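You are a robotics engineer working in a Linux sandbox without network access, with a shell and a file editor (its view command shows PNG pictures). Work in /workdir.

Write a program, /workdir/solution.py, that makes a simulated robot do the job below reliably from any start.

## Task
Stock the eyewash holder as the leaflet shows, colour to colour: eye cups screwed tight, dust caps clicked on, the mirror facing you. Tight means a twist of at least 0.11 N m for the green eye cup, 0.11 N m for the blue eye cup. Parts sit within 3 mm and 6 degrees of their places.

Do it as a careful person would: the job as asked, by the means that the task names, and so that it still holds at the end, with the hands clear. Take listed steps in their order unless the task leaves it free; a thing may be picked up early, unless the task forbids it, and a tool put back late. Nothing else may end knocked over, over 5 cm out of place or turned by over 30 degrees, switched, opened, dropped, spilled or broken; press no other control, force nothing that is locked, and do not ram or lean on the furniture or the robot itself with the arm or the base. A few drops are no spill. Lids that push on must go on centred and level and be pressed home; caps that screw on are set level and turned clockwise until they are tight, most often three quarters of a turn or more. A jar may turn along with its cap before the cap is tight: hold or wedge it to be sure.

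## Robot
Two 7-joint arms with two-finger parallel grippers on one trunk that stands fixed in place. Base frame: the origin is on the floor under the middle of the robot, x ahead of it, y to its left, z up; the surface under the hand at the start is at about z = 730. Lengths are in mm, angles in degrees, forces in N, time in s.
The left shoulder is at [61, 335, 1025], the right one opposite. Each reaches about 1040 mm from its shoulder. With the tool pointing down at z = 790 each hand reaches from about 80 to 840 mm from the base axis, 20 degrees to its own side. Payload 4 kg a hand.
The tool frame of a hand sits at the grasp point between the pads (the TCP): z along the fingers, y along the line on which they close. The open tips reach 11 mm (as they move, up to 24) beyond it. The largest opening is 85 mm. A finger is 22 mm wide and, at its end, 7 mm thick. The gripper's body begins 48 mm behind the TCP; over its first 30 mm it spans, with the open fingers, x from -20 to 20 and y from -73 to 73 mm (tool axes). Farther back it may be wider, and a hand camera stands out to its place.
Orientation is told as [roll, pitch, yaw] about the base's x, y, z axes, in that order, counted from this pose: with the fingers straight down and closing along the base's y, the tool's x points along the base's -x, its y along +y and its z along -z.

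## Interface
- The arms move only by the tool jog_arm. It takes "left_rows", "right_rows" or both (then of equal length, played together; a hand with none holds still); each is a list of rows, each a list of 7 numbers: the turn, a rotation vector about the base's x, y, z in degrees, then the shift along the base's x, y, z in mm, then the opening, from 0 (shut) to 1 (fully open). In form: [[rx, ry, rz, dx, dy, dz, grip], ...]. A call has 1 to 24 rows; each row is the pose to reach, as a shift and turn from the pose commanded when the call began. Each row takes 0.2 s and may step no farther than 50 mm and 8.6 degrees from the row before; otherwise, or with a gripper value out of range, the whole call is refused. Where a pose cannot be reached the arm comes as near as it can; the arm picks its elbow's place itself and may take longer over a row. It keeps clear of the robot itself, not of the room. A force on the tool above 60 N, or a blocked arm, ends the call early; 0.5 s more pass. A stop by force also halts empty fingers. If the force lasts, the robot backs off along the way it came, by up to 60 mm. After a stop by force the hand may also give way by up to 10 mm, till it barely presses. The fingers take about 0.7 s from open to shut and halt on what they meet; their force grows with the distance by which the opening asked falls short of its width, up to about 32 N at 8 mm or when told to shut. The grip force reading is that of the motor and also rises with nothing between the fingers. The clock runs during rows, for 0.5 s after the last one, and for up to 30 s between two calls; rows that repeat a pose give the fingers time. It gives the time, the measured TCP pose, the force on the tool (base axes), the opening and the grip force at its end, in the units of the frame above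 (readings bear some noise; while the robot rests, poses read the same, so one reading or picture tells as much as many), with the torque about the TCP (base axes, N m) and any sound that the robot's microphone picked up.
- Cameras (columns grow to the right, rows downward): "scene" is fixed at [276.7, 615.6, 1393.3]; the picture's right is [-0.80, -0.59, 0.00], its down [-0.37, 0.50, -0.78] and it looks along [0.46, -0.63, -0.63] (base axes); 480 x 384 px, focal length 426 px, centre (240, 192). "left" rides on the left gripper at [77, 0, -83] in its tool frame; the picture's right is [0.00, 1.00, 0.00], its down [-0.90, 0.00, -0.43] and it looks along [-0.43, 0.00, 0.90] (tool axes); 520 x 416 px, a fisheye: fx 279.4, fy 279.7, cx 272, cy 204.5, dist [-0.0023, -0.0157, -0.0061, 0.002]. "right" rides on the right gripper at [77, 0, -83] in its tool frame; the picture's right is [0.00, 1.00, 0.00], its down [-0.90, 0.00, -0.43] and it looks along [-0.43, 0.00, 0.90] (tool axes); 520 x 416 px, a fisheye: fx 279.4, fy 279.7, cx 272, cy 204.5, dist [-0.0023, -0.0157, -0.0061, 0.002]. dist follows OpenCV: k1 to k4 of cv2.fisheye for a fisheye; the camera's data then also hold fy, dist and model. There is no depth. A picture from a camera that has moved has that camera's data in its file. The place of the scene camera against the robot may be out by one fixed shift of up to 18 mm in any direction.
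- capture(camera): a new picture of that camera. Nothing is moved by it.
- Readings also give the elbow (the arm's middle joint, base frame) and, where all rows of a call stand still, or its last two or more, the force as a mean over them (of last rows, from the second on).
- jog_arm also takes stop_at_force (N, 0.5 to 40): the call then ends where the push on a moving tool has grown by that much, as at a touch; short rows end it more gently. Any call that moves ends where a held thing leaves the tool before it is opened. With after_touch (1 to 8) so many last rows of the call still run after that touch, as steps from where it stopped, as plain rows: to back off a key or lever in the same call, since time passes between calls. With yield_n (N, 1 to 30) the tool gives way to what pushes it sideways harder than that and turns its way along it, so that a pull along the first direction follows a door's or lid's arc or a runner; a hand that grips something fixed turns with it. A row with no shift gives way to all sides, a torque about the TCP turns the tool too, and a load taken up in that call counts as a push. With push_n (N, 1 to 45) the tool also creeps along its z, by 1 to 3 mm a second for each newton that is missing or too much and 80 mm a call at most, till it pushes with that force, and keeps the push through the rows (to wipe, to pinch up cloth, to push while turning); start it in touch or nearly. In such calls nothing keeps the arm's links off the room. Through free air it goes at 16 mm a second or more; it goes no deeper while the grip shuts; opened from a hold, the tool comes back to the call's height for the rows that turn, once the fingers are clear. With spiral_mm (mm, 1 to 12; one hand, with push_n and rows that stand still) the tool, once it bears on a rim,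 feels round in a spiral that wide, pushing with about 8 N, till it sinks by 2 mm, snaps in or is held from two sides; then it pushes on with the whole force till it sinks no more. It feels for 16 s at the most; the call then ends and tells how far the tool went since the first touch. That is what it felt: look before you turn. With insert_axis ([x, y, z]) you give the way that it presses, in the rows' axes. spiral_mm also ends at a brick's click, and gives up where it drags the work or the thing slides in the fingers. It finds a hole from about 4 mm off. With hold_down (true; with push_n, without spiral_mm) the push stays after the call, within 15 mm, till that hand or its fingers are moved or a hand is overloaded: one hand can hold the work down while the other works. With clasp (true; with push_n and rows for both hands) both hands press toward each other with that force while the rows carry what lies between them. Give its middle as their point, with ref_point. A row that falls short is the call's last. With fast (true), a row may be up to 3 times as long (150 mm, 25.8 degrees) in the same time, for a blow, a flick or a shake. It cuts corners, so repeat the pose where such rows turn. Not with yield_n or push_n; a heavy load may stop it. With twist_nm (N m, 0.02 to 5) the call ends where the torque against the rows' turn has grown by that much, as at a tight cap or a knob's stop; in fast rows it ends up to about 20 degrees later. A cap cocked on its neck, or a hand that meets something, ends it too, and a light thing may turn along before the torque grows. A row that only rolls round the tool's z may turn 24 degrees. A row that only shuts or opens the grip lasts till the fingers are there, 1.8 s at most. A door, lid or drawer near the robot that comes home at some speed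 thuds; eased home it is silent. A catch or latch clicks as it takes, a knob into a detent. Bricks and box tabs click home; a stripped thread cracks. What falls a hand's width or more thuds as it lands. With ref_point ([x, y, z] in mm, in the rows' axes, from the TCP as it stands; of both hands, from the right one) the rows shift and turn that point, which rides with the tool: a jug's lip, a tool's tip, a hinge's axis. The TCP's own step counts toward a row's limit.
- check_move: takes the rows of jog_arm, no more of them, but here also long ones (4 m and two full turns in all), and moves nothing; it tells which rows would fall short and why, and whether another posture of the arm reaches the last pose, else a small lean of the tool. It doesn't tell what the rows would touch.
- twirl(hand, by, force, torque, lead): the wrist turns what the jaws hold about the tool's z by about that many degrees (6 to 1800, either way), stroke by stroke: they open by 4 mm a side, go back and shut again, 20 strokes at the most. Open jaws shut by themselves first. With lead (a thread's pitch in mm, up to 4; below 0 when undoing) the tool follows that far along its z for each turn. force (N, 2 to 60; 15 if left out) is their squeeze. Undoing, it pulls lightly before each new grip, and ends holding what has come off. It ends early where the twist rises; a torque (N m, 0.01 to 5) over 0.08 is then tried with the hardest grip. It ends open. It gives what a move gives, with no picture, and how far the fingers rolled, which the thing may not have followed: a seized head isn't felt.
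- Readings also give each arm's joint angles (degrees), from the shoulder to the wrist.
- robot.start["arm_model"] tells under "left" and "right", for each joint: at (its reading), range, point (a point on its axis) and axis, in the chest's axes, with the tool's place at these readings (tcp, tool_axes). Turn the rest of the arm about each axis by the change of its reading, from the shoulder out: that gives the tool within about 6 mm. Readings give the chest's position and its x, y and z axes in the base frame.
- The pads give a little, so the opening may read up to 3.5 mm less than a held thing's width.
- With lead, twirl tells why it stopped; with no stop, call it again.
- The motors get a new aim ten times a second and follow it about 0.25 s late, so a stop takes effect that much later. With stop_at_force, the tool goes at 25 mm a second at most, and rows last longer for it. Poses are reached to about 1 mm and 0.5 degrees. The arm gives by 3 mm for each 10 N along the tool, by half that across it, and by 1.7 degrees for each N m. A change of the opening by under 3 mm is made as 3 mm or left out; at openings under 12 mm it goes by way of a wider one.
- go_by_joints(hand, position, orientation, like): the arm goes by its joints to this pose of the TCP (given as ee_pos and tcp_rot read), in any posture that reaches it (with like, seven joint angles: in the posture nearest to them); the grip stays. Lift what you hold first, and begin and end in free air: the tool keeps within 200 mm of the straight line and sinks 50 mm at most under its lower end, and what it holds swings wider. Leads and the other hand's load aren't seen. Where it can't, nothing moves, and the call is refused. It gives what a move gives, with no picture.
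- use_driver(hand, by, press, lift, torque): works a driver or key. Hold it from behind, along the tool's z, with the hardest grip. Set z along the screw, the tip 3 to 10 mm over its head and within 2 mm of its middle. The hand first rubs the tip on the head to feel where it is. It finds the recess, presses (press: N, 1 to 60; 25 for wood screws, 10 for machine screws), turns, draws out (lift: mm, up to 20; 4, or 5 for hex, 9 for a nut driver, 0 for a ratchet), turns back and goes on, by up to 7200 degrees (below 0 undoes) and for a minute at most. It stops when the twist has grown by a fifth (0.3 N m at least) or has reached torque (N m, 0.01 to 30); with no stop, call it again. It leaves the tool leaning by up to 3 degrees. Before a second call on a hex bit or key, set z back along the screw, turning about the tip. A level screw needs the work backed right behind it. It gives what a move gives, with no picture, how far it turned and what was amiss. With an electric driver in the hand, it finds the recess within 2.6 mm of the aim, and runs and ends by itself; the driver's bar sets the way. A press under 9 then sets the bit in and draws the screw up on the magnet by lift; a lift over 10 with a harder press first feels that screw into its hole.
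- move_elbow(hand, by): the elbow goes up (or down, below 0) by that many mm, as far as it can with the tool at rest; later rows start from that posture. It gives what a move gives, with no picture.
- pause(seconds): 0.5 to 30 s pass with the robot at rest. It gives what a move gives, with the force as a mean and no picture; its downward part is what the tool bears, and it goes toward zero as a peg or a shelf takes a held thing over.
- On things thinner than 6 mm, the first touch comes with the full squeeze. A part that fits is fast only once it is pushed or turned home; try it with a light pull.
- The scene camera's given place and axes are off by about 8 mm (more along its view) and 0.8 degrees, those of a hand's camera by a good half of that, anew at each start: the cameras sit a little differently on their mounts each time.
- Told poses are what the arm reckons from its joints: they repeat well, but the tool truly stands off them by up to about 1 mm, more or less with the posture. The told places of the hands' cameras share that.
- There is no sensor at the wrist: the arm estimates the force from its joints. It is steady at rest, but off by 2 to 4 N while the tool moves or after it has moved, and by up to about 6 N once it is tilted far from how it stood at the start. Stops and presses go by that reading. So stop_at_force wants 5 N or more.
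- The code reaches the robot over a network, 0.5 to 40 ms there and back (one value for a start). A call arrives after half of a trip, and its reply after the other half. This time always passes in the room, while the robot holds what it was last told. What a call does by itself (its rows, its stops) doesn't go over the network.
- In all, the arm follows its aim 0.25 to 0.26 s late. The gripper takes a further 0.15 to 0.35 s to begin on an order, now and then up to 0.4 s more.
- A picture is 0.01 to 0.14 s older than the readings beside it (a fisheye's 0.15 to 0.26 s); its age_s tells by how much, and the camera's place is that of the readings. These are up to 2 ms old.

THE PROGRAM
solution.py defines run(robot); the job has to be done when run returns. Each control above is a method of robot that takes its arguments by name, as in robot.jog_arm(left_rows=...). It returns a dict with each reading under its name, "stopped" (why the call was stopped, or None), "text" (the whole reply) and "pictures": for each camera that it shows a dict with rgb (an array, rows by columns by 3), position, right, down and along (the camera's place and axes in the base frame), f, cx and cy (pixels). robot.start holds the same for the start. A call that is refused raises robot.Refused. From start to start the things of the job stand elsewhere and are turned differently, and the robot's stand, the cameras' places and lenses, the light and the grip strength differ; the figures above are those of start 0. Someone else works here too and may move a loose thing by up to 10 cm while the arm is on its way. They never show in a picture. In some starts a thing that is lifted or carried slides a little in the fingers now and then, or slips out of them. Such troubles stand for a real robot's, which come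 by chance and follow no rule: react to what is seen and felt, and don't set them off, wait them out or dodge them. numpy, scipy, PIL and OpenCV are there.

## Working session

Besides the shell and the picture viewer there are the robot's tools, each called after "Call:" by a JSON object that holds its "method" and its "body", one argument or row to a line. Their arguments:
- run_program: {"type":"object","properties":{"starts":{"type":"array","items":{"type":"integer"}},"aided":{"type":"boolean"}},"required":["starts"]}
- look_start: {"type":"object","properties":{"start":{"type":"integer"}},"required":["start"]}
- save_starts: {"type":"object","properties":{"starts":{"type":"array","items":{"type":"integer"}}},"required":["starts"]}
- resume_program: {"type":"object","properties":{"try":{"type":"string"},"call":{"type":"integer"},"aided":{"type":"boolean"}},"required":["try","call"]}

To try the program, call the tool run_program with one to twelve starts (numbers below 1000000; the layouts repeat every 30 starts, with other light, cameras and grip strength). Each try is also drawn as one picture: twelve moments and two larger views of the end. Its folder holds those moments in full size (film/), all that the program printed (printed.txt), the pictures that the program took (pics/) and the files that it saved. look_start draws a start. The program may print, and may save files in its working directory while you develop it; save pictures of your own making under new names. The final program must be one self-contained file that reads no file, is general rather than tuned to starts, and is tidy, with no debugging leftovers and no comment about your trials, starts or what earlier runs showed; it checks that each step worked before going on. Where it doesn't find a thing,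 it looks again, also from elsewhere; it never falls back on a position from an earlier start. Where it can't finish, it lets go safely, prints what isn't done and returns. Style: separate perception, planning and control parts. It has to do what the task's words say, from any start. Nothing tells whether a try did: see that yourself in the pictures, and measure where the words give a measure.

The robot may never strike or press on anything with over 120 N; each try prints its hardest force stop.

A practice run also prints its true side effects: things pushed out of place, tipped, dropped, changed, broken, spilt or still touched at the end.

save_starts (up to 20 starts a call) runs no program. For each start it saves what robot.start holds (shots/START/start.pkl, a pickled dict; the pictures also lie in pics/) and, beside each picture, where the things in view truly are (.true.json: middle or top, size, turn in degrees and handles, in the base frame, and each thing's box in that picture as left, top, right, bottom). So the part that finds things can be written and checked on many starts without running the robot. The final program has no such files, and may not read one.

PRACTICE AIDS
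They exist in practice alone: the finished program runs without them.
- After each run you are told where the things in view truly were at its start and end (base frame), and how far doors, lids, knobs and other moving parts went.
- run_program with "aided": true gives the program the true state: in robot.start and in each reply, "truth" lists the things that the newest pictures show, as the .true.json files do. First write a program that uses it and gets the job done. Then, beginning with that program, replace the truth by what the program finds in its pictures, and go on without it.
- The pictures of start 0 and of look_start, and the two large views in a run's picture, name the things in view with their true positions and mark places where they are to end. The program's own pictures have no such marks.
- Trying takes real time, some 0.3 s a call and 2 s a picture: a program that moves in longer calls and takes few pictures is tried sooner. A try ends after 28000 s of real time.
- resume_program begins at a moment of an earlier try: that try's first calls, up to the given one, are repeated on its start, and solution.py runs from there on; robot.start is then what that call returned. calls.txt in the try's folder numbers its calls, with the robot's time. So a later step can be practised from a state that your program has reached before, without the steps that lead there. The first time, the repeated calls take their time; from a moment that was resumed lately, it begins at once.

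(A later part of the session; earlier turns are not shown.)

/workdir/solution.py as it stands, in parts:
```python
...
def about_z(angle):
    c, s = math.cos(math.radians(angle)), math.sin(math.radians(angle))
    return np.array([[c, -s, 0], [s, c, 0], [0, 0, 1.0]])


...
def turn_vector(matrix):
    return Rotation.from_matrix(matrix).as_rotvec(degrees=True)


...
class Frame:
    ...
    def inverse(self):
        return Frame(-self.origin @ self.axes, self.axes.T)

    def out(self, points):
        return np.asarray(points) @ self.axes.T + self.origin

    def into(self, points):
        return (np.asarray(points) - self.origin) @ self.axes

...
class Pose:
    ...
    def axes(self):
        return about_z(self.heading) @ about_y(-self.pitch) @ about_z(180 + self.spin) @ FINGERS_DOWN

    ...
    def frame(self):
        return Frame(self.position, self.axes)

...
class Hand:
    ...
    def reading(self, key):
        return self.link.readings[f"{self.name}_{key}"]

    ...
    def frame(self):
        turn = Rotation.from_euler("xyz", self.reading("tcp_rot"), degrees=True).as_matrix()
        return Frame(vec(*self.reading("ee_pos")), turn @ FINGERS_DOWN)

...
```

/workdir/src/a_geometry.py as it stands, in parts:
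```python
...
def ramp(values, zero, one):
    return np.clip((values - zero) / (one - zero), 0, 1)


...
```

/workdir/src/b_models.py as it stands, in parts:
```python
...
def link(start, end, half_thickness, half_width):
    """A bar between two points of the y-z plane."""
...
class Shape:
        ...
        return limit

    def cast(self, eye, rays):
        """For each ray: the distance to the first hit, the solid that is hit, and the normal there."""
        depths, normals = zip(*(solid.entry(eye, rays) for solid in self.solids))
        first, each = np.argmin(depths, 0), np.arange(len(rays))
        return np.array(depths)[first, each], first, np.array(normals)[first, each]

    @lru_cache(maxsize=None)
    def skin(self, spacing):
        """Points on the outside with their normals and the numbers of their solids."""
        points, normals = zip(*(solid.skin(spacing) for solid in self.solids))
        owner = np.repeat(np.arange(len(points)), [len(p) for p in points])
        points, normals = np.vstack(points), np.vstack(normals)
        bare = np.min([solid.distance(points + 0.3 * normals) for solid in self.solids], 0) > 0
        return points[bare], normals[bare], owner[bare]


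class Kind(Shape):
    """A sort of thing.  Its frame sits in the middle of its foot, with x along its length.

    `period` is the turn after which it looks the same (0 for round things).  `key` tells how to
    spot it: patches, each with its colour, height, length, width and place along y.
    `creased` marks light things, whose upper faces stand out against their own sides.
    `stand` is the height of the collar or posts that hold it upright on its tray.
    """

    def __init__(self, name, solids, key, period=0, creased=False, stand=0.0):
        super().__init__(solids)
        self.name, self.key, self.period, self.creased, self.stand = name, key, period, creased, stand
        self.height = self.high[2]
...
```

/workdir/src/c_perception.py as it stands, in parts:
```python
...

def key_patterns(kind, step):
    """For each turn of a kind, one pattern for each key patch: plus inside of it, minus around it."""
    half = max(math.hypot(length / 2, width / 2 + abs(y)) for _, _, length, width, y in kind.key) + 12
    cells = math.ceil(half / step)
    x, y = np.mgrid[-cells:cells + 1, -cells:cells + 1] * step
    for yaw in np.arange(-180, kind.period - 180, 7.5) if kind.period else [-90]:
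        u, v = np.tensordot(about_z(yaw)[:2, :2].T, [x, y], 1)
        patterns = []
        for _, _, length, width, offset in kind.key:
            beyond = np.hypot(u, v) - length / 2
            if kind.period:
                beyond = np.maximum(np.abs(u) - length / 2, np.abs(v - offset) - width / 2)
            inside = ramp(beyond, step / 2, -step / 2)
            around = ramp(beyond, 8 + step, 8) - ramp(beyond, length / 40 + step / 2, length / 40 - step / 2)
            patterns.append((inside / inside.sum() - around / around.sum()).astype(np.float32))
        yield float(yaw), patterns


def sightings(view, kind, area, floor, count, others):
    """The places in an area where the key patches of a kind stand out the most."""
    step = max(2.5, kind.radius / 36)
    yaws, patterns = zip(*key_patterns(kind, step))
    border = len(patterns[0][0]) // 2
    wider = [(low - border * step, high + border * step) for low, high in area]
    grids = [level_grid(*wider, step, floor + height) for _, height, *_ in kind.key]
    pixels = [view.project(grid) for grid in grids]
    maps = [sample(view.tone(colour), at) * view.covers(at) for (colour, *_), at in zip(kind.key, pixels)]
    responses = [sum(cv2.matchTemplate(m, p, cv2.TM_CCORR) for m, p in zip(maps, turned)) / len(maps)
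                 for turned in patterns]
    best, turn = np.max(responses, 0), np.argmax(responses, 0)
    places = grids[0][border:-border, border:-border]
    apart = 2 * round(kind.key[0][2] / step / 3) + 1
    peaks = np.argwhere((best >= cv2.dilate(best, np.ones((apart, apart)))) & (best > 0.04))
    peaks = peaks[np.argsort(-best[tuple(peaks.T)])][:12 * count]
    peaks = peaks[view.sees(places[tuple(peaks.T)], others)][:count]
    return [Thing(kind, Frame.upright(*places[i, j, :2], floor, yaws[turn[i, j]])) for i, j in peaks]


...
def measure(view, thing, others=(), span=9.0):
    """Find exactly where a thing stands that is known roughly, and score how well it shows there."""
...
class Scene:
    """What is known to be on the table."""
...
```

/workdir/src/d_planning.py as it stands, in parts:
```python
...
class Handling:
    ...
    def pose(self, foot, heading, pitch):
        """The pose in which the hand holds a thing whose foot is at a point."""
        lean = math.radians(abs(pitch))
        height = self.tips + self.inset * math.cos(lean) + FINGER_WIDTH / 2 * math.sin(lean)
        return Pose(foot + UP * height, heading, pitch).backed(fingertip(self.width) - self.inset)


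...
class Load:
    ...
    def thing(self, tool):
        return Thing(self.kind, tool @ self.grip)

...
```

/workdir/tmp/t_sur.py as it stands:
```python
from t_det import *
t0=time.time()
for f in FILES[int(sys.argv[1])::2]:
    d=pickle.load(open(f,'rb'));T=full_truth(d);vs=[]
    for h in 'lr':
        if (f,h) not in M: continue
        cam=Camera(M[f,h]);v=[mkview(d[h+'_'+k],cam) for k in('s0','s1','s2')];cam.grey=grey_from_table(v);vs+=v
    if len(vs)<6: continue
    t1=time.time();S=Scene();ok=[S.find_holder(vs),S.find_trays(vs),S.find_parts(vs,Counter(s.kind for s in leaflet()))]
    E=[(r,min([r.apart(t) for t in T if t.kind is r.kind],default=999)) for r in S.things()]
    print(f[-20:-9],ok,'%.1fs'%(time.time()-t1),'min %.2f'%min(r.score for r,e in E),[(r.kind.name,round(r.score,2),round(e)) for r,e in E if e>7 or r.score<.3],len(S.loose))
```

View /workdir/tmp/a.png

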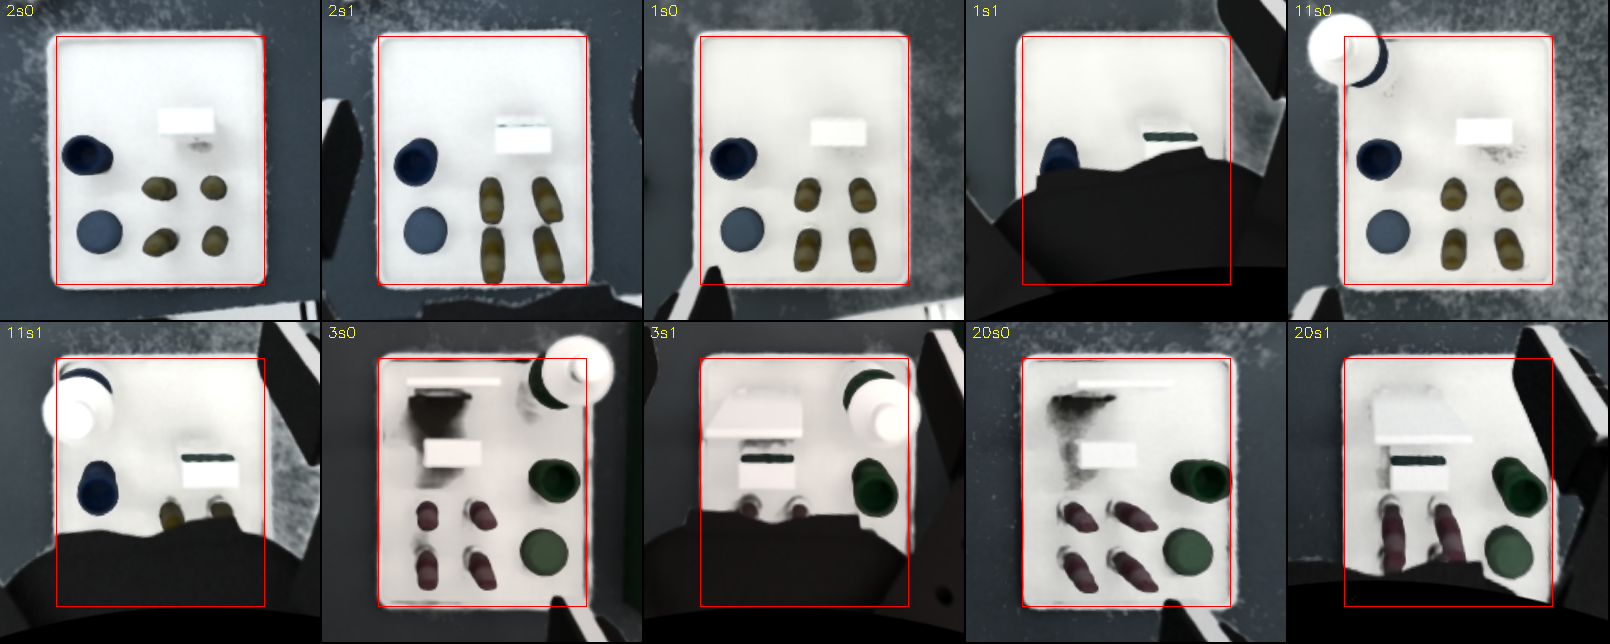

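```bash
cd /workdir; python - <<'E'
p='/workdir/src/c_perception.py';s=open(p).read()
a=s.index('def key_patterns');b=s.index('def sightings(')
s=s[:a]+'''@lru_cache(maxsize=None)
def key_patterns(kind, step):
    """The turns to try for a kind, and for each one pattern a key patch: plus inside, minus around it."""
    gap = kind.key[0][2] / 25
    rim = gap + max(7.0, 2.5 * gap)
    half = max(math.hypot(length / 2, width / 2 + abs(y)) for _, _, length, width, y in kind.key) + rim + step
    x, y = np.mgrid[-math.ceil(half / step):math.ceil(half / step) + 1,
                    -math.ceil(half / step):math.ceil(half / step) + 1] * step

    def pattern(yaw, length, width, offset):
        u, v = np.tensordot(about_z(yaw)[:2, :2].T, [x, y], 1)
        beyond = np.hypot(u, v) - length / 2
        if kind.period:
            beyond = np.maximum(np.abs(u) - length / 2, np.abs(v - offset) - width / 2)
        inside, to_gap, to_rim = (ramp(beyond, edge + step / 2, edge - step / 2) for edge in (0, gap, rim))
        return (inside / inside.sum() - (to_rim - to_gap) / (to_rim - to_gap).sum()).astype(np.float32)

    yaws = np.arange(-180, kind.period - 180, 7.5) if kind.period else [-90]
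    return yaws, [[pattern(yaw, *patch[2:]) for patch in kind.key] for yaw in yaws]


'''+s[b:]
s=s.replace("yaws, patterns = zip(*key_patterns(kind, step))","yaws, patterns = key_patterns(kind, step)")
open(p,'w').write(s)
E
export OMP_NUM_THREADS=1 OPENBLAS_NUM_THREADS=1; (python tmp/t_sur.py 0 & python tmp/t_sur.py 1; wait)
cat > tmp/hooks.py <<'E'


# ---- development hooks
import pickle as _pk, time as _time, traceback as _tb
np.set_printoptions(suppress=True, precision=1, linewidth=200)
cv2.setNumThreads(1)
_LOG = dict(views=[], n=0, job=None, lines=[])
def _say(*a):
    j = _LOG['job']
    _LOG['lines'].append(f"[{_LOG['n']} t={j.link.readings.get('time', 0):.0f} v{len(_LOG['views']) - 1}] " + ' '.join(str(x) for x in a))
def _wrap(owner, name, after):
    f = getattr(owner, name) if not isinstance(owner, dict) else owner[name]
    def g(*a, **k):
        r = f(*a, **k); after(r, *a, **k); return r
    if isinstance(owner, dict): owner[name] = g
    else: setattr(owner, name, g)
def _plain(t): return (t.kind.name, t.frame.origin, t.frame.axes)
def _called(r, link, tool, **k):
    _LOG['n'] += 1
    if r.get('heard') or (r.get('stopped') and 'stop_at_force' not in k): _say('CALL', tool, r.get('stopped'), r.get('heard'))
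    elif r.get('stopped') and 'push on' not in r['stopped'] and 'touch' not in r['stopped']: _say('CALL', tool, r.get('stopped'))
def _looked(v, hand):
    _LOG['n'] += 1; sc = _LOG['job'].scene
    _LOG['views'].append(dict({k: x for k, x in v.lens.items() if k != 'rgb'}, hand=hand.name, tool=(v.tool.origin, v.tool.axes), width=hand.width, mount=hand.camera.mount, grey=hand.camera.grey,
        things=[_plain(t) for t in sc.things()], load=hand.load and _plain(hand.load.thing(v.tool))))
_wrap(Link, 'call', _called); _wrap(Hand, 'look', _looked)
_follow = Scene.follow
def _f(self, view, thing, hiding=()):
    b = thing.frame; m = measure(view, thing, [*self.things(thing, *self.trays), *hiding]); r = _follow(self, view, thing, hiding)
    _say('  follow', thing.kind.name, r, 'score %.2f sight %.2f' % (m.score, m.in_sight), thing.frame.origin, 'd', (thing.frame.origin - b.origin)[:2], 'yaw %.1f' % thing.frame.yaw); return r
Scene.follow = _f
def _inhand(r, view, thing, others):
    d = thing.frame.inverse() @ r.frame
    _say('  inhand score %.2f sight %.2f' % (r.score, r.in_sight), 'foot', (r.frame.origin - thing.frame.origin) @ view.tool.axes, 'pads', (r.frame.out(thing.frame.into(view.tool.origin)) - view.tool.origin) @ view.tool.axes, 'swing %.1f' % (turn_vector(r.frame.axes @ thing.frame.axes.T) @ view.tool.axes[:, 1]))
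_wrap(globals(), 'measure_in_hand', _inhand)
_wrap(globals(), 'calibrate', lambda r, views, h: _say('calibrate', len(views), r[0], r[1].origin, 'misfit %.2f' % r[2]))
_wrap(globals(), 'choose_part', lambda r, *a: _say('choose', r[0].kind.name, r[0].frame.origin, r[1]))
_wrap(Job, 'survey', lambda r, j: _say('survey', [(t.kind.name, t.frame.origin[:2].round().tolist(), round(t.frame.yaw), round(t.score, 2)) for t in j.scene.things()]))
_wrap(Hand, 'feel', lambda r, h, p, force=6: _say('  feel', h.name, r, 'target', p.position, 'at', h.frame.origin, 'F', h.reading('force')))
_wrap(Hand, 'grip', lambda r, h, o: _say('  grip', h.name, o, '->', r))
_wrap(Hand, 'bring', lambda r, h, pt, t: _say('  bring miss', (t - h.frame.out(pt))[:2], 'cmd-meas', h.pose.position - h.frame.origin))
_wrap(Hand, 'screw', lambda r, h, *a: _say('  screw', r, h.frame.origin))
_wrap(Hand, 'press', lambda r, h, *a: _say('  press done', h.frame.origin))
_print = print
def print(*a):
    _say('PRINT', *a)
    if 'in place' not in str(a[0]): _print(*a)
_init = Job.__init__
def _i(self, robot): _LOG['job'] = self; _init(self, robot); self.slots = [s for i, s in enumerate(self.slots) if ONLY is None or i in ONLY]
Job.__init__ = _i
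_run = run
def run(robot):
    t0 = _time.process_time()
    try: _run(robot)
    except Exception: _say(_tb.format_exc()); _print(_tb.format_exc()[-700:])
    _print('time', _LOG['job'].link.readings.get('time'), 'cpu %.0f' % (_time.process_time() - t0))
    open('log.txt', 'w').write('\n'.join(_LOG['lines'])); _pk.dump(_LOG['views'], open('views.pkl', 'wb'))
E
cat > tmp/build.sh <<'E'
#!/bin/bash
# usage: build.sh [ONLY expr]
cd /workdir; cat src/[a-z]_*.py > solution.py
if [ "$1" != final ]; then echo "ONLY = ${1:-None}" >> solution.py; cat tmp/hooks.py >> solution.py; fi
python -m py_compile solution.py && wc -l solution.py
E
chmod +x tmp/build.sh; tmp/build.sh; python -m pyflakes solution.py 2>&1 | head
```

```text
/019_start1 [True, True, True] 9.1s min 0.27 [('mirror', 0.55, 10), ('pink pod', 0.38, 8), ('pink pod', 0.31, 8), ('green eye cup', 0.27, 2)] 17
019_start11 [True, True, False] 9.7s min 0.27 [('blue eye cup', 0.27, 9)] 16
019_start16 [True, True, True] 9.6s min 0.32 [] 17
019_start20 [True, True, True] 9.7s min 0.35 [] 17
019_start25 [True, True, True] 9.7s min 0.47 [] 17
/019_start4 [True, True, True] 9.5s min 0.42 [] 17
/018_start0 [True, True, True] 10.1s min 0.44 [] 17
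/018_start7 [True, True, True] 9.9s min 0.28 [('blue eye cup', 0.28, 3)] 17
019_start10 [True, True, True] 9.0s min 0.25 [('pink pod', 0.41, 8), ('eye pad pack', 0.43, 8), ('green eye cup', 0.25, 6)] 17
019_start12 [True, True, True] 9.3s min 0.33 [] 17
/019_start2 [True, True, True] 10.2s min 0.33 [] 17
019_start21 [True, True, False] 9.1s min 0.39 [('mirror', 0.72, 8)] 16
/019_start3 [True, True, True] 9.0s min 0.43 [] 17
/019_start6 [True, True, True] 9.4s min 0.41 [] 17
1821 solution.py
python3.13: No module named pyflakes
```

```bash
cd /workdir && ls src tmp && wc -l src/* && cat tmp/build.sh && cat tmp/hooks.py && cat src/a_geometry.py src/b_models.py
```

```text
src:
a_geometry.py
b_models.py
c_perception.py
d_planning.py
e_control.py
f_job.py

tmp:
M259.npy
a.png
b.png
build.sh
cal0.py
cal1.py
col.pkl
det0.pkl
det1.pkl
dev.py
g1.py
gather.py
hooks.py
kin.py
lay.py
lib0.py
lib1.py
m.py
md.py
mont.py
mounts.pkl
o.py
p0.txt
p1.txt
scenes0.png
scenes1.png
scenes2.png
t.pkl
t_cal.py
t_col.py
t_col2.py
t_det.py
t_det2.py
t_det3.py
t_plan.py
t_pod.py
t_sur.py
v.py
v2.py
v3.py
v4.py
vis0.py
white.pkl
  178 src/a_geometry.py
  290 src/b_models.py
  480 src/c_perception.py
  330 src/d_planning.py
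  156 src/e_control.py
  329 src/f_job.py
 1763 total
#!/bin/bash
# usage: build.sh [ONLY expr]
cd /workdir; cat src/[a-z]_*.py > solution.py
if [ "$1" != final ]; then echo "ONLY = ${1:-None}" >> solution.py; cat tmp/hooks.py >> solution.py; fi
python -m py_compile solution.py && wc -l solution.py


# ---- development hooks
import pickle as _pk, time as _time, traceback as _tb
np.set_printoptions(suppress=True, precision=1, linewidth=200)
cv2.setNumThreads(1)
_LOG = dict(views=[], n=0, job=None, lines=[])
def _say(*a):
    j = _LOG['job']
    _LOG['lines'].append(f"[{_LOG['n']} t={j.link.readings.get('time', 0):.0f} v{len(_LOG['views']) - 1}] " + ' '.join(str(x) for x in a))
def _wrap(owner, name, after):
    f = getattr(owner, name) if not isinstance(owner, dict) else owner[name]
    def g(*a, **k):
        r = f(*a, **k); after(r, *a, **k); return r
    if isinstance(owner, dict): owner[name] = g
    else: setattr(owner, name, g)
def _plain(t): return (t.kind.name, t.frame.origin, t.frame.axes)
def _called(r, link, tool, **k):
    _LOG['n'] += 1
    if r.get('heard') or (r.get('stopped') and 'stop_at_force' not in k): _say('CALL', tool, r.get('stopped'), r.get('heard'))
    elif r.get('stopped') and 'push on' not in r['stopped'] and 'touch' not in r['stopped']: _say('CALL', tool, r.get('stopped'))
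def _looked(v, hand):
    _LOG['n'] += 1; sc = _LOG['job'].scene
    _LOG['views'].append(dict({k: x for k, x in v.lens.items() if k != 'rgb'}, hand=hand.name, tool=(v.tool.origin, v.tool.axes), width=hand.width, mount=hand.camera.mount, grey=hand.camera.grey,
        things=[_plain(t) for t in sc.things()], load=hand.load and _plain(hand.load.thing(v.tool))))
_wrap(Link, 'call', _called); _wrap(Hand, 'look', _looked)
_follow = Scene.follow
def _f(self, view, thing, hiding=()):
    b = thing.frame; m = measure(view, thing, [*self.things(thing, *self.trays), *hiding]); r = _follow(self, view, thing, hiding)
    _say('  follow', thing.kind.name, r, 'score %.2f sight %.2f' % (m.score, m.in_sight), thing.frame.origin, 'd', (thing.frame.origin - b.origin)[:2], 'yaw %.1f' % thing.frame.yaw); return r
Scene.follow = _f
def _inhand(r, view, thing, others):
    d = thing.frame.inverse() @ r.frame
    _say('  inhand score %.2f sight %.2f' % (r.score, r.in_sight), 'foot', (r.frame.origin - thing.frame.origin) @ view.tool.axes, 'pads', (r.frame.out(thing.frame.into(view.tool.origin)) - view.tool.origin) @ view.tool.axes, 'swing %.1f' % (turn_vector(r.frame.axes @ thing.frame.axes.T) @ view.tool.axes[:, 1]))
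_wrap(globals(), 'measure_in_hand', _inhand)
_wrap(globals(), 'calibrate', lambda r, views, h: _say('calibrate', len(views), r[0], r[1].origin, 'misfit %.2f' % r[2]))
_wrap(globals(), 'choose_part', lambda r, *a: _say('choose', r[0].kind.name, r[0].frame.origin, r[1]))
_wrap(Job, 'survey', lambda r, j: _say('survey', [(t.kind.name, t.frame.origin[:2].round().tolist(), round(t.frame.yaw), round(t.score, 2)) for t in j.scene.things()]))
_wrap(Hand, 'feel', lambda r, h, p, force=6: _say('  feel', h.name, r, 'target', p.position, 'at', h.frame.origin, 'F', h.reading('force')))
_wrap(Hand, 'grip', lambda r, h, o: _say('  grip', h.name, o, '->', r))
_wrap(Hand, 'bring', lambda r, h, pt, t: _say('  bring miss', (t - h.frame.out(pt))[:2], 'cmd-meas', h.pose.position - h.frame.origin))
_wrap(Hand, 'screw', lambda r, h, *a: _say('  screw', r, h.frame.origin))
_wrap(Hand, 'press', lambda r, h, *a: _say('  press done', h.frame.origin))
_print = print
def print(*a):
    _say('PRINT', *a)
    if 'in place' not in str(a[0]): _print(*a)
_init = Job.__init__
def _i(self, robot): _LOG['job'] = self; _init(self, robot); self.slots = [s for i, s in enumerate(self.slots) if ONLY is None or i in ONLY]
Job.__init__ = _i
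_run = run
def run(robot):
    t0 = _time.process_time()
    try: _run(robot)
    except Exception: _say(_tb.format_exc()); _print(_tb.format_exc()[-700:])
    _print('time', _LOG['job'].link.readings.get('time'), 'cpu %.0f' % (_time.process_time() - t0))
    open('log.txt', 'w').write('\n'.join(_LOG['lines'])); _pk.dump(_LOG['views'], open('views.pkl', 'wb'))
"""Stock an eyewash holder with two arms.

The holder is first turned to face the robot.  Then, in the leaflet's order, come the bottles,
the eye cups, the dust caps, the mirror, the yellow pods, the pink pods and the eye pad packs.

Parts of this file: geometry, models, perception, planning, control, and the job itself.
Lengths are in mm, angles in degrees, forces in N.
"""
import itertools
import math
from collections import Counter
from contextlib import suppress
from dataclasses import dataclass, field, replace
from functools import cached_property, lru_cache

import cv2
import numpy as np
from scipy.optimize import least_squares
from scipy.spatial.transform import Rotation

# ======================================================================================
# Geometry
# ======================================================================================

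TABLE = 730.0
UP = np.array([0.0, 0.0, 1.0])
FINGERS_DOWN = np.diag([-1.0, 1.0, -1.0])
SIDE = {"left": 1, "right": -1}


class Trouble(Exception):
    """A step did not work out."""


def vec(*values):
    return np.array(values, float)


def unit(v):
    return v / (np.linalg.norm(v, axis=-1, keepdims=True) + 1e-12)


def wrap(angle, period=360.0):
    return (angle + period / 2) % period - period / 2


def ramp(values, zero, one):
    return np.clip((values - zero) / (one - zero), 0, 1)


def about_z(angle):
    c, s = math.cos(math.radians(angle)), math.sin(math.radians(angle))
    return np.array([[c, -s, 0], [s, c, 0], [0, 0, 1.0]])


def about_y(angle):
    c, s = math.cos(math.radians(angle)), math.sin(math.radians(angle))
    return np.array([[c, 0, s], [0, 1.0, 0], [-s, 0, c]])


def turned_by(vector):
    return cv2.Rodrigues(np.radians(np.asarray(vector, float)))[0]


def turn_vector(matrix):
    return Rotation.from_matrix(matrix).as_rotvec(degrees=True)


@dataclass(frozen=True, eq=False)
class Frame:
    """A place with its axes (the columns of `axes`)."""
    origin: np.ndarray
    axes: np.ndarray

    @staticmethod
    def upright(x, y, z, yaw=0.0):
        return Frame(vec(x, y, z), about_z(yaw))

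    def __matmul__(self, other):
        return Frame(self.out(other.origin), self.axes @ other.axes)

    def inverse(self):
        return Frame(-self.origin @ self.axes, self.axes.T)

    def out(self, points):
        return np.asarray(points) @ self.axes.T + self.origin

    def into(self, points):
        return (np.asarray(points) - self.origin) @ self.axes

    def shifted(self, shift):
        return Frame(self.origin + shift, self.axes)

    @property
    def yaw(self):
        return math.degrees(math.atan2(self.axes[1, 0], self.axes[0, 0]))

    @property
    def tilt(self):
        return math.degrees(math.acos(min(1.0, self.axes[2, 2])))


@dataclass(frozen=True, eq=False)
class Pose:
    """A pose of a hand.  The fingers lean by `pitch` from straight down toward `heading`.

    With `spin` 0 the camera is on the upper, leading side; with +-180 it is underneath.
    """
    position: np.ndarray
    heading: float = 0.0
    pitch: float = 0.0
    spin: float = 0.0

    @property
    def axes(self):
        return about_z(self.heading) @ about_y(-self.pitch) @ about_z(180 + self.spin) @ FINGERS_DOWN

    @property
    def frame(self):
        return Frame(self.position, self.axes)

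    def at(self, position):
        return replace(self, position=np.array(position, float))

    def shifted(self, shift):
        return self.at(self.position + shift)

    def raised(self, height):
        return self.shifted(UP * height)

    def backed(self, distance):
        return self.shifted(-self.axes[:, 2] * distance)

    def toward(self, other, share):
        def mix(a, b):
            return a + (b - a) * share
        return Pose(mix(self.position, other.position), mix(self.heading, other.heading),
                    mix(self.pitch, other.pitch), mix(self.spin, other.spin))

    def gap(self, other):
        """Distance and (at most) the angle on the way to another pose."""
        angle = math.hypot(abs(other.heading - self.heading) + abs(other.spin - self.spin),
                           other.pitch - self.pitch)
        return float(np.linalg.norm(other.position - self.position)), angle


UPPER_ARM, FOREARM, WRIST_TO_TCP = 420.8, 314.4, 309.5


def shoulder(hand):
    return vec(60, 330 * SIDE[hand], 1025)


def arm_joints(hand, pose, swivel=20.0):
    """Joint angles for a pose with the elbow up and a little out, or None if out of reach."""
    side, axes = SIDE[hand], pose.axes
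    to_wrist = pose.position - WRIST_TO_TCP * axes[:, 2] - shoulder(hand)
    span = np.linalg.norm(to_wrist)
    if not UPPER_ARM - FOREARM < span < UPPER_ARM + FOREARM:
        return None
    along = to_wrist / span
    above = unit(UP - along[2] * along)
    outward = np.cross(above, along) * side
    foot = (UPPER_ARM ** 2 - FOREARM ** 2 + span ** 2) / (2 * span)
    lift = math.cos(math.radians(swivel)) * above + math.sin(math.radians(swivel)) * outward
    elbow = along * foot + math.sqrt(UPPER_ARM ** 2 - foot ** 2) * lift
    upper, fore = elbow / UPPER_ARM, (to_wrist - elbow) / FOREARM
    hinge = unit(np.cross(upper, fore))
    at_elbow = np.column_stack([np.cross(hinge, upper), hinge, upper])
    bend = math.degrees(math.acos(upper @ fore))
    at_wrist = (at_elbow @ about_y(bend)).T @ axes @ about_z(180)
    angles = np.r_[_zyz(at_elbow), bend, _zyz(at_wrist)]
    return angles * [-side, 1, side, 1, side, 1, side]


def _zyz(m):
    return np.degrees([math.atan2(m[1, 2], m[0, 2]), math.acos(np.clip(m[2, 2], -1, 1)),
                       math.atan2(m[2, 1], -m[2, 0])])


# ======================================================================================
# Models: the shapes of the parts, of the holder and of the gripper
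# ======================================================================================

class Solid:
    """A convex body between two polygons, perhaps with a bore right through it."""

    def __init__(self, bottom, top, colour=None, bore=None, traced=True):
        self.bottom, self.top, self.colour, self.bore, self.traced = bottom, top, colour, bore, traced
        corners = np.vstack([bottom, top])
        self.low, self.high = corners.min(0), corners.max(0)
        ahead = np.roll(bottom, -1, 0) - bottom
        normals = unit(np.vstack([np.cross(ahead, top - bottom), np.cross(ahead[0], ahead[1]),
                                  np.cross(ahead[0], ahead[1])]))
        anchors = np.vstack([bottom, bottom[0], top[0]])
        self.normals = normals * np.sign(((anchors - corners.mean(0)) * normals).sum(1))[:, None]
        self.offsets = (self.normals * anchors).sum(1)

    def distance(self, points):
        """Distance to the body (a little short of it off a corner), below 0 inside."""
        outside = (points @ self.normals.T - self.offsets).max(-1)
        if self.bore is None:
            return outside
        return np.maximum(outside, -(points @ self.bore.normals[:-2].T - self.bore.offsets[:-2]).max(-1))

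    def entry(self, eye, rays):
        """How far each ray goes before it meets the body, and the normal of the face it meets."""
        enter, leave, face_in, _ = _span(self.normals, self.offsets, eye, rays)
        normal = self.normals[face_in]
        if self.bore is not None:
            bore_in, bore_out, _, face_out = _span(self.bore.normals[:-2], self.bore.offsets[:-2], eye, rays)
            through = (bore_in < enter) & (enter < bore_out)
            enter = np.where(through, bore_out, enter)
            normal = np.where(through[:, None], -self.bore.normals[face_out], normal)
        return np.where((enter < leave) & (enter > 0), enter, np.inf), normal

    def edges(self, eye):
        """Both ends of every edge that could show from the eye."""
        facing = self.normals[:-2] @ eye > self.offsets[:-2]
        shows = (facing != np.roll(facing, 1)) | (len(facing) == 4)
        rims = [self.bottom, self.top] + ([self.bore.bottom, self.bore.top] if self.bore else [])
        return (np.vstack(rims + [self.bottom[shows]]),
                np.vstack([np.roll(rim, -1, 0) for rim in rims] + [self.top[shows]]))

    def skin(self, spacing):
        """Points all over the outside, with their normals."""
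        def steps(length):
            return np.linspace(0, 1, max(2, math.ceil(length / spacing) + 1))
        points, normals = [], []
        count = len(self.bottom)
        girth = np.linalg.norm(self.top[1] - self.top[0])
        for i in range(0, count, 1 if count == 4 else max(1, min(4, int(spacing / girth)))):
            j = (i + 1) % count
            for across in steps(np.linalg.norm(self.top[j] - self.top[i]))[:-1]:
                a = self.bottom[i] + across * (self.bottom[j] - self.bottom[i])
                b = self.top[i] + across * (self.top[j] - self.top[i])
                rows = [(a, b, i)]
                for rim, end, face in ((self.bottom, a, -2), (self.top, b, -1)):
                    inner = rim.mean(0) if self.bore is None else (
                        self.bore.bottom if face == -2 else self.bore.top)[i] + end - rim[i]
                    rows.append((end + 0.25 * (inner - end), end + 0.75 * (inner - end), face))
                for start, end, face in rows:
                    line = start + np.outer(steps(np.linalg.norm(end - start)), end - start)
                    points.append(line)
                    normals.append(np.tile(self.normals[face], (len(line), 1)))
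        return np.vstack(points), np.vstack(normals)


def _span(normals, offsets, eye, rays):
    """Where rays enter and leave the space inside some planes, and through which of them."""
    rate = rays @ normals.T
    reach = (offsets - normals @ eye) / np.where(np.abs(rate) < 1e-9, 1e-9, rate)
    going_in = np.where(rate <= -1e-9, reach, -np.inf)
    going_out = np.where(rate > -1e-9, reach, np.inf)
    return going_in.max(1), going_out.min(1), going_in.argmax(1), going_out.argmin(1)


def _circle(x, y, z, radius):
    angles = np.linspace(0, 2 * np.pi, 32, endpoint=False)
    return vec(x, y, z) + radius * 1.003 * np.column_stack([np.cos(angles), np.sin(angles), 0 * angles])


def _oblong(x, y, z):
    return np.array([[x[0], y[0], z], [x[1], y[0], z], [x[1], y[1], z], [x[0], y[1], z]], float)


def drum(z, radius, colour=None, at=(0, 0), bore=None, traced=True):
    """An upright cylinder, or a cone if two radii are given."""
    lower, upper = np.broadcast_to(radius, 2)
    hole = bore and drum(z, bore, at=at)
    return Solid(_circle(*at, z[0], lower), _circle(*at, z[1], upper), colour, hole, traced)


def block(x, y, z, colour=None, wall=None, traced=True):
    x, y = sorted(x), sorted(y)
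    hole = wall and block((x[0] + wall, x[1] - wall), (y[0] + wall, y[1] - wall), z)
    return Solid(_oblong(x, y, z[0]), _oblong(x, y, z[1]), colour, hole, traced)


def link(start, end, half_thickness, half_width):
    """A bar between two points of the y-z plane."""
    start, end = vec(0, *start), vec(0, *end)
    along = unit(end - start)
    across = np.cross(along, vec(1, 0, 0)) * half_thickness
    section = np.array([vec(i * half_width, 0, 0) + j * across for i, j in ((-1, -1), (1, -1), (1, 1), (-1, 1))])
    overhang = along * half_thickness * 0.7
    return Solid(start - overhang + section, end + overhang + section)


class Shape:
    """A rigid thing made of solids."""

    def __init__(self, solids):
        self.solids = solids
        self.low = np.min([s.low for s in solids], 0)
        self.high = np.max([s.high for s in solids], 0)
        self.middle = (self.low + self.high) / 2
        self.radius = np.linalg.norm(self.high - self.low) / 2

    def distance(self, points, limit):
        """The least distance of some points to the shape, at most `limit`."""
        points = points[np.all((points > self.low - limit) & (points < self.high + limit), 1)]
        for solid in self.solids if len(points) else ():
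            margin = max(limit, 0.0)
            near = points[np.all((points > solid.low - margin) & (points < solid.high + margin), 1)]
            if len(near):
                limit = min(limit, float(solid.distance(near).min()))
        return limit

    def cast(self, eye, rays):
        """For each ray: the distance to the first hit, the solid that is hit, and the normal there."""
        depths, normals = zip(*(solid.entry(eye, rays) for solid in self.solids))
        first, each = np.argmin(depths, 0), np.arange(len(rays))
        return np.array(depths)[first, each], first, np.array(normals)[first, each]

    @lru_cache(maxsize=None)
    def skin(self, spacing):
        """Points on the outside with their normals and the numbers of their solids."""
        points, normals = zip(*(solid.skin(spacing) for solid in self.solids))
        owner = np.repeat(np.arange(len(points)), [len(p) for p in points])
        points, normals = np.vstack(points), np.vstack(normals)
        bare = np.min([solid.distance(points + 0.3 * normals) for solid in self.solids], 0) > 0
        return points[bare], normals[bare], owner[bare]


class Kind(Shape):
    """A sort of thing.  Its frame sits in the middle of its foot, with x along its length.

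    `period` is the turn after which it looks the same (0 for round things).  `key` tells how to
    spot it: patches, each with its colour, height, length, width and place along y.
    `creased` marks light things, whose upper faces stand out against their own sides.
    `stand` is the height of the collar or posts that hold it upright on its tray.
    """

    def __init__(self, name, solids, key, period=0, creased=False, stand=0.0):
        super().__init__(solids)
        self.name, self.key, self.period, self.creased, self.stand = name, key, period, creased, stand
        self.height = self.high[2]


def bottle_kind(colour):
    return Kind(f"{colour} bottle", [
        drum((0, 62), 26, "white"), drum((62, 95), 26, colour), drum((95, 102), 26, "white"),
        drum((102, 115), (26, 13), "white"), drum((115, 130), 12, "white")],
        [("bright", 112, 44, 44, 0)], creased=True)


def cup_kind(colour):
    return Kind(f"{colour} eye cup", [
        drum((0, 19), 16, colour, bore=12.5), drum((19, 34), (13, 17.8), colour, bore=(9, 15.5)),
        drum((34, 42), 17.8, colour, bore=15.8)], [(colour, 28, 32, 32, 0)])


def cap_kind(colour):
    return Kind(f"{colour} dust cap", [
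        drum((0, 15), 20.7, f"pale {colour}"), drum((15, 19), (20.7, 15.5), f"pale {colour}")],
        [(f"pale {colour}", 12, 38, 38, 0)])


def pod_kind(colour):
    pale = f"pale {colour}"
    return Kind(f"{colour} pod", [
        drum((0, 35), 9, pale), drum((35, 59), 9, colour), drum((59, 63), 9, pale), drum((63, 71), (9, 4), pale),
        block((-6, 6), (-1.5, 1.5), (71, 82), colour)], [(colour, 58, 18, 18, 0)], stand=14)


BOTTLES = {colour: bottle_kind(colour) for colour in ("green", "blue")}
CUPS = {colour: cup_kind(colour) for colour in ("green", "blue")}
CAPS = {colour: cap_kind(colour) for colour in ("green", "blue")}
PODS = {colour: pod_kind(colour) for colour in ("yellow", "pink")}
PACK = Kind("eye pad pack", [block((-24, 24), (-11, 11), (0, 62), "white")],
            [("bright", 62, 48, 22, 0)], period=180, creased=True)
MIRROR = Kind("mirror", [block((-35, 35), (-3, 3), (0, 118), "white")],
              [("bright", 118, 70, 6, 0)], period=180, creased=True, stand=25)

TRAY_FLOOR = 4.0
TRAY = Kind("tray", [
    block((-102, 102), (-122, 122), (0, TRAY_FLOOR), "white", traced=False),
    block((-104, 104), (-124, 124), (TRAY_FLOOR, 13), "white", wall=4)], [("white", 10, 208, 248, 0)], period=180)

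HOLDER_FLOOR = 8.0
WELLS = {"green": (-112, 17), "blue": (112, 17)}
SOCKETS = {colour: [(x, y) for x in (-54, 54, -18, 18)] for colour, y in (("yellow", -5), ("pink", -45))}
POCKETS = [(-112, -45), (112, -45)]
RAILS = (0, 45)
PLATE = (56.5, 64.5)
SOCKET_RIM, WELL_RIM, POCKET_RIM, RAIL_RIM = 30.0, 46.5, 31.0, 70.0


def holder_kind():
    solids = [block((-150, 150), (-66, 66), (0, HOLDER_FLOOR), "green", traced=False),
              block((-150, 150), PLATE, (HOLDER_FLOOR, 112), "green", traced=False)]
    for colour, places in SOCKETS.items():
        for at in places:
            solids += [drum((HOLDER_FLOOR, 26), 13, "green", at, bore=9.8, traced=False),
                       drum((26, SOCKET_RIM), 13.3, colour, at, bore=9.6)]
    for colour, at in WELLS.items():
        solids += [drum((HOLDER_FLOOR, 41), 31, "green", at, bore=27, traced=False),
                   drum((41, WELL_RIM), 31.3, colour, at, bore=26.7, traced=False)]
    for x, y in POCKETS:
        solids.append(block((x - 28, x + 28), (y - 15, y + 15), (HOLDER_FLOOR, POCKET_RIM), "green", 3.2, False))
    for side in (-1, 1):
        solids.append(block((side * 30, side * 41), (38, 52), (HOLDER_FLOOR, RAIL_RIM), "green", traced=False))
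    rows = [(colour, SOCKET_RIM, 134, 26, places[0][1]) for colour, places in SOCKETS.items()]
    return Kind("holder", solids, rows, period=360)


HOLDER = holder_kind()

FINGER_WIDTH = 22.0
CAMERA_IN_TOOL, CAMERA_AXIS = vec(77, 0, -83), vec(-0.43, 0, 0.903)


def fingertip(opening):
    """How far the fingertips reach beyond the TCP."""
    return math.sqrt(57.5 ** 2 - (opening / 2 - 5.7) ** 2) - 33


@lru_cache(maxsize=None)
def gripper(opening):
    """The hand in its tool frame, at an opening in whole mm."""
    tip, half = fingertip(opening), opening / 2
    swing = math.radians(45.8 * (1 - opening / 85))
    solids = [block((-15, 15), (-25, 25), (-66, -48)), block((-20, 20), (-42, 42), (-100, -66)),
              drum((-150, -100), 39), drum((-300, -150), 44), block((62, 104), (-16, 16), (-114, -81)),
              block((39, 64), (-6, 6), (-126, -102)), block((40, 86), (-46, 46), (-170, -145)),
              block((-55, -32), (-16, 16), (-120, -82))]
    for side in (-1, 1):
        knuckle, heel = (side * (half + 7.5), tip - 44.5), (side * (half + 25.5), tip - 51)
        crank = (side * (30.6 + 31.5 * math.cos(swing) + 4.1 * math.sin(swing)),
                 -83.5 + 31.5 * math.sin(swing) - 4.1 * math.cos(swing))
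        solids += [block((-11, 11), (side * half, side * (half + 7.5)), (tip - 39, tip)),
                   link((side * 13.2, -77.5), knuckle, 6.3, 19.5), link(knuckle, heel, 6, 13.5),
                   link(heel, crank, 6, 13.5), link(crank, (side * 30.6, -83.5), 7, 8)]
    return Shape(solids)


@dataclass(eq=False)
class Thing:
    """A shape at a place.  From a picture it also has a score and the share of it that was in sight."""
    kind: Shape
    frame: Frame
    score: float = 1.0
    in_sight: float = 1.0

    @property
    def merit(self):
        return self.score * float(ramp(self.in_sight, 0.1, 0.6))

    def apart(self, other):
        return float(np.linalg.norm((self.frame.origin - other.frame.origin)[:2]))

    @property
    def middle(self):
        return self.frame.out(self.kind.middle)

    @property
    def top(self):
        return self.middle[2] + np.abs(self.frame.axes[2]) @ (self.kind.high - self.kind.middle)

    def depth(self, eye, rays):
        """How far rays from an eye go before they meet the thing."""
        depth = np.full(len(rays), np.inf)
        to_middle = self.middle - eye
        near = to_middle @ to_middle - (rays @ to_middle) ** 2 < self.kind.radius ** 2
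        if near.any():
            depth[near] = self.kind.cast(self.frame.into(eye), rays[near] @ self.frame.axes)[0]
        return depth
```

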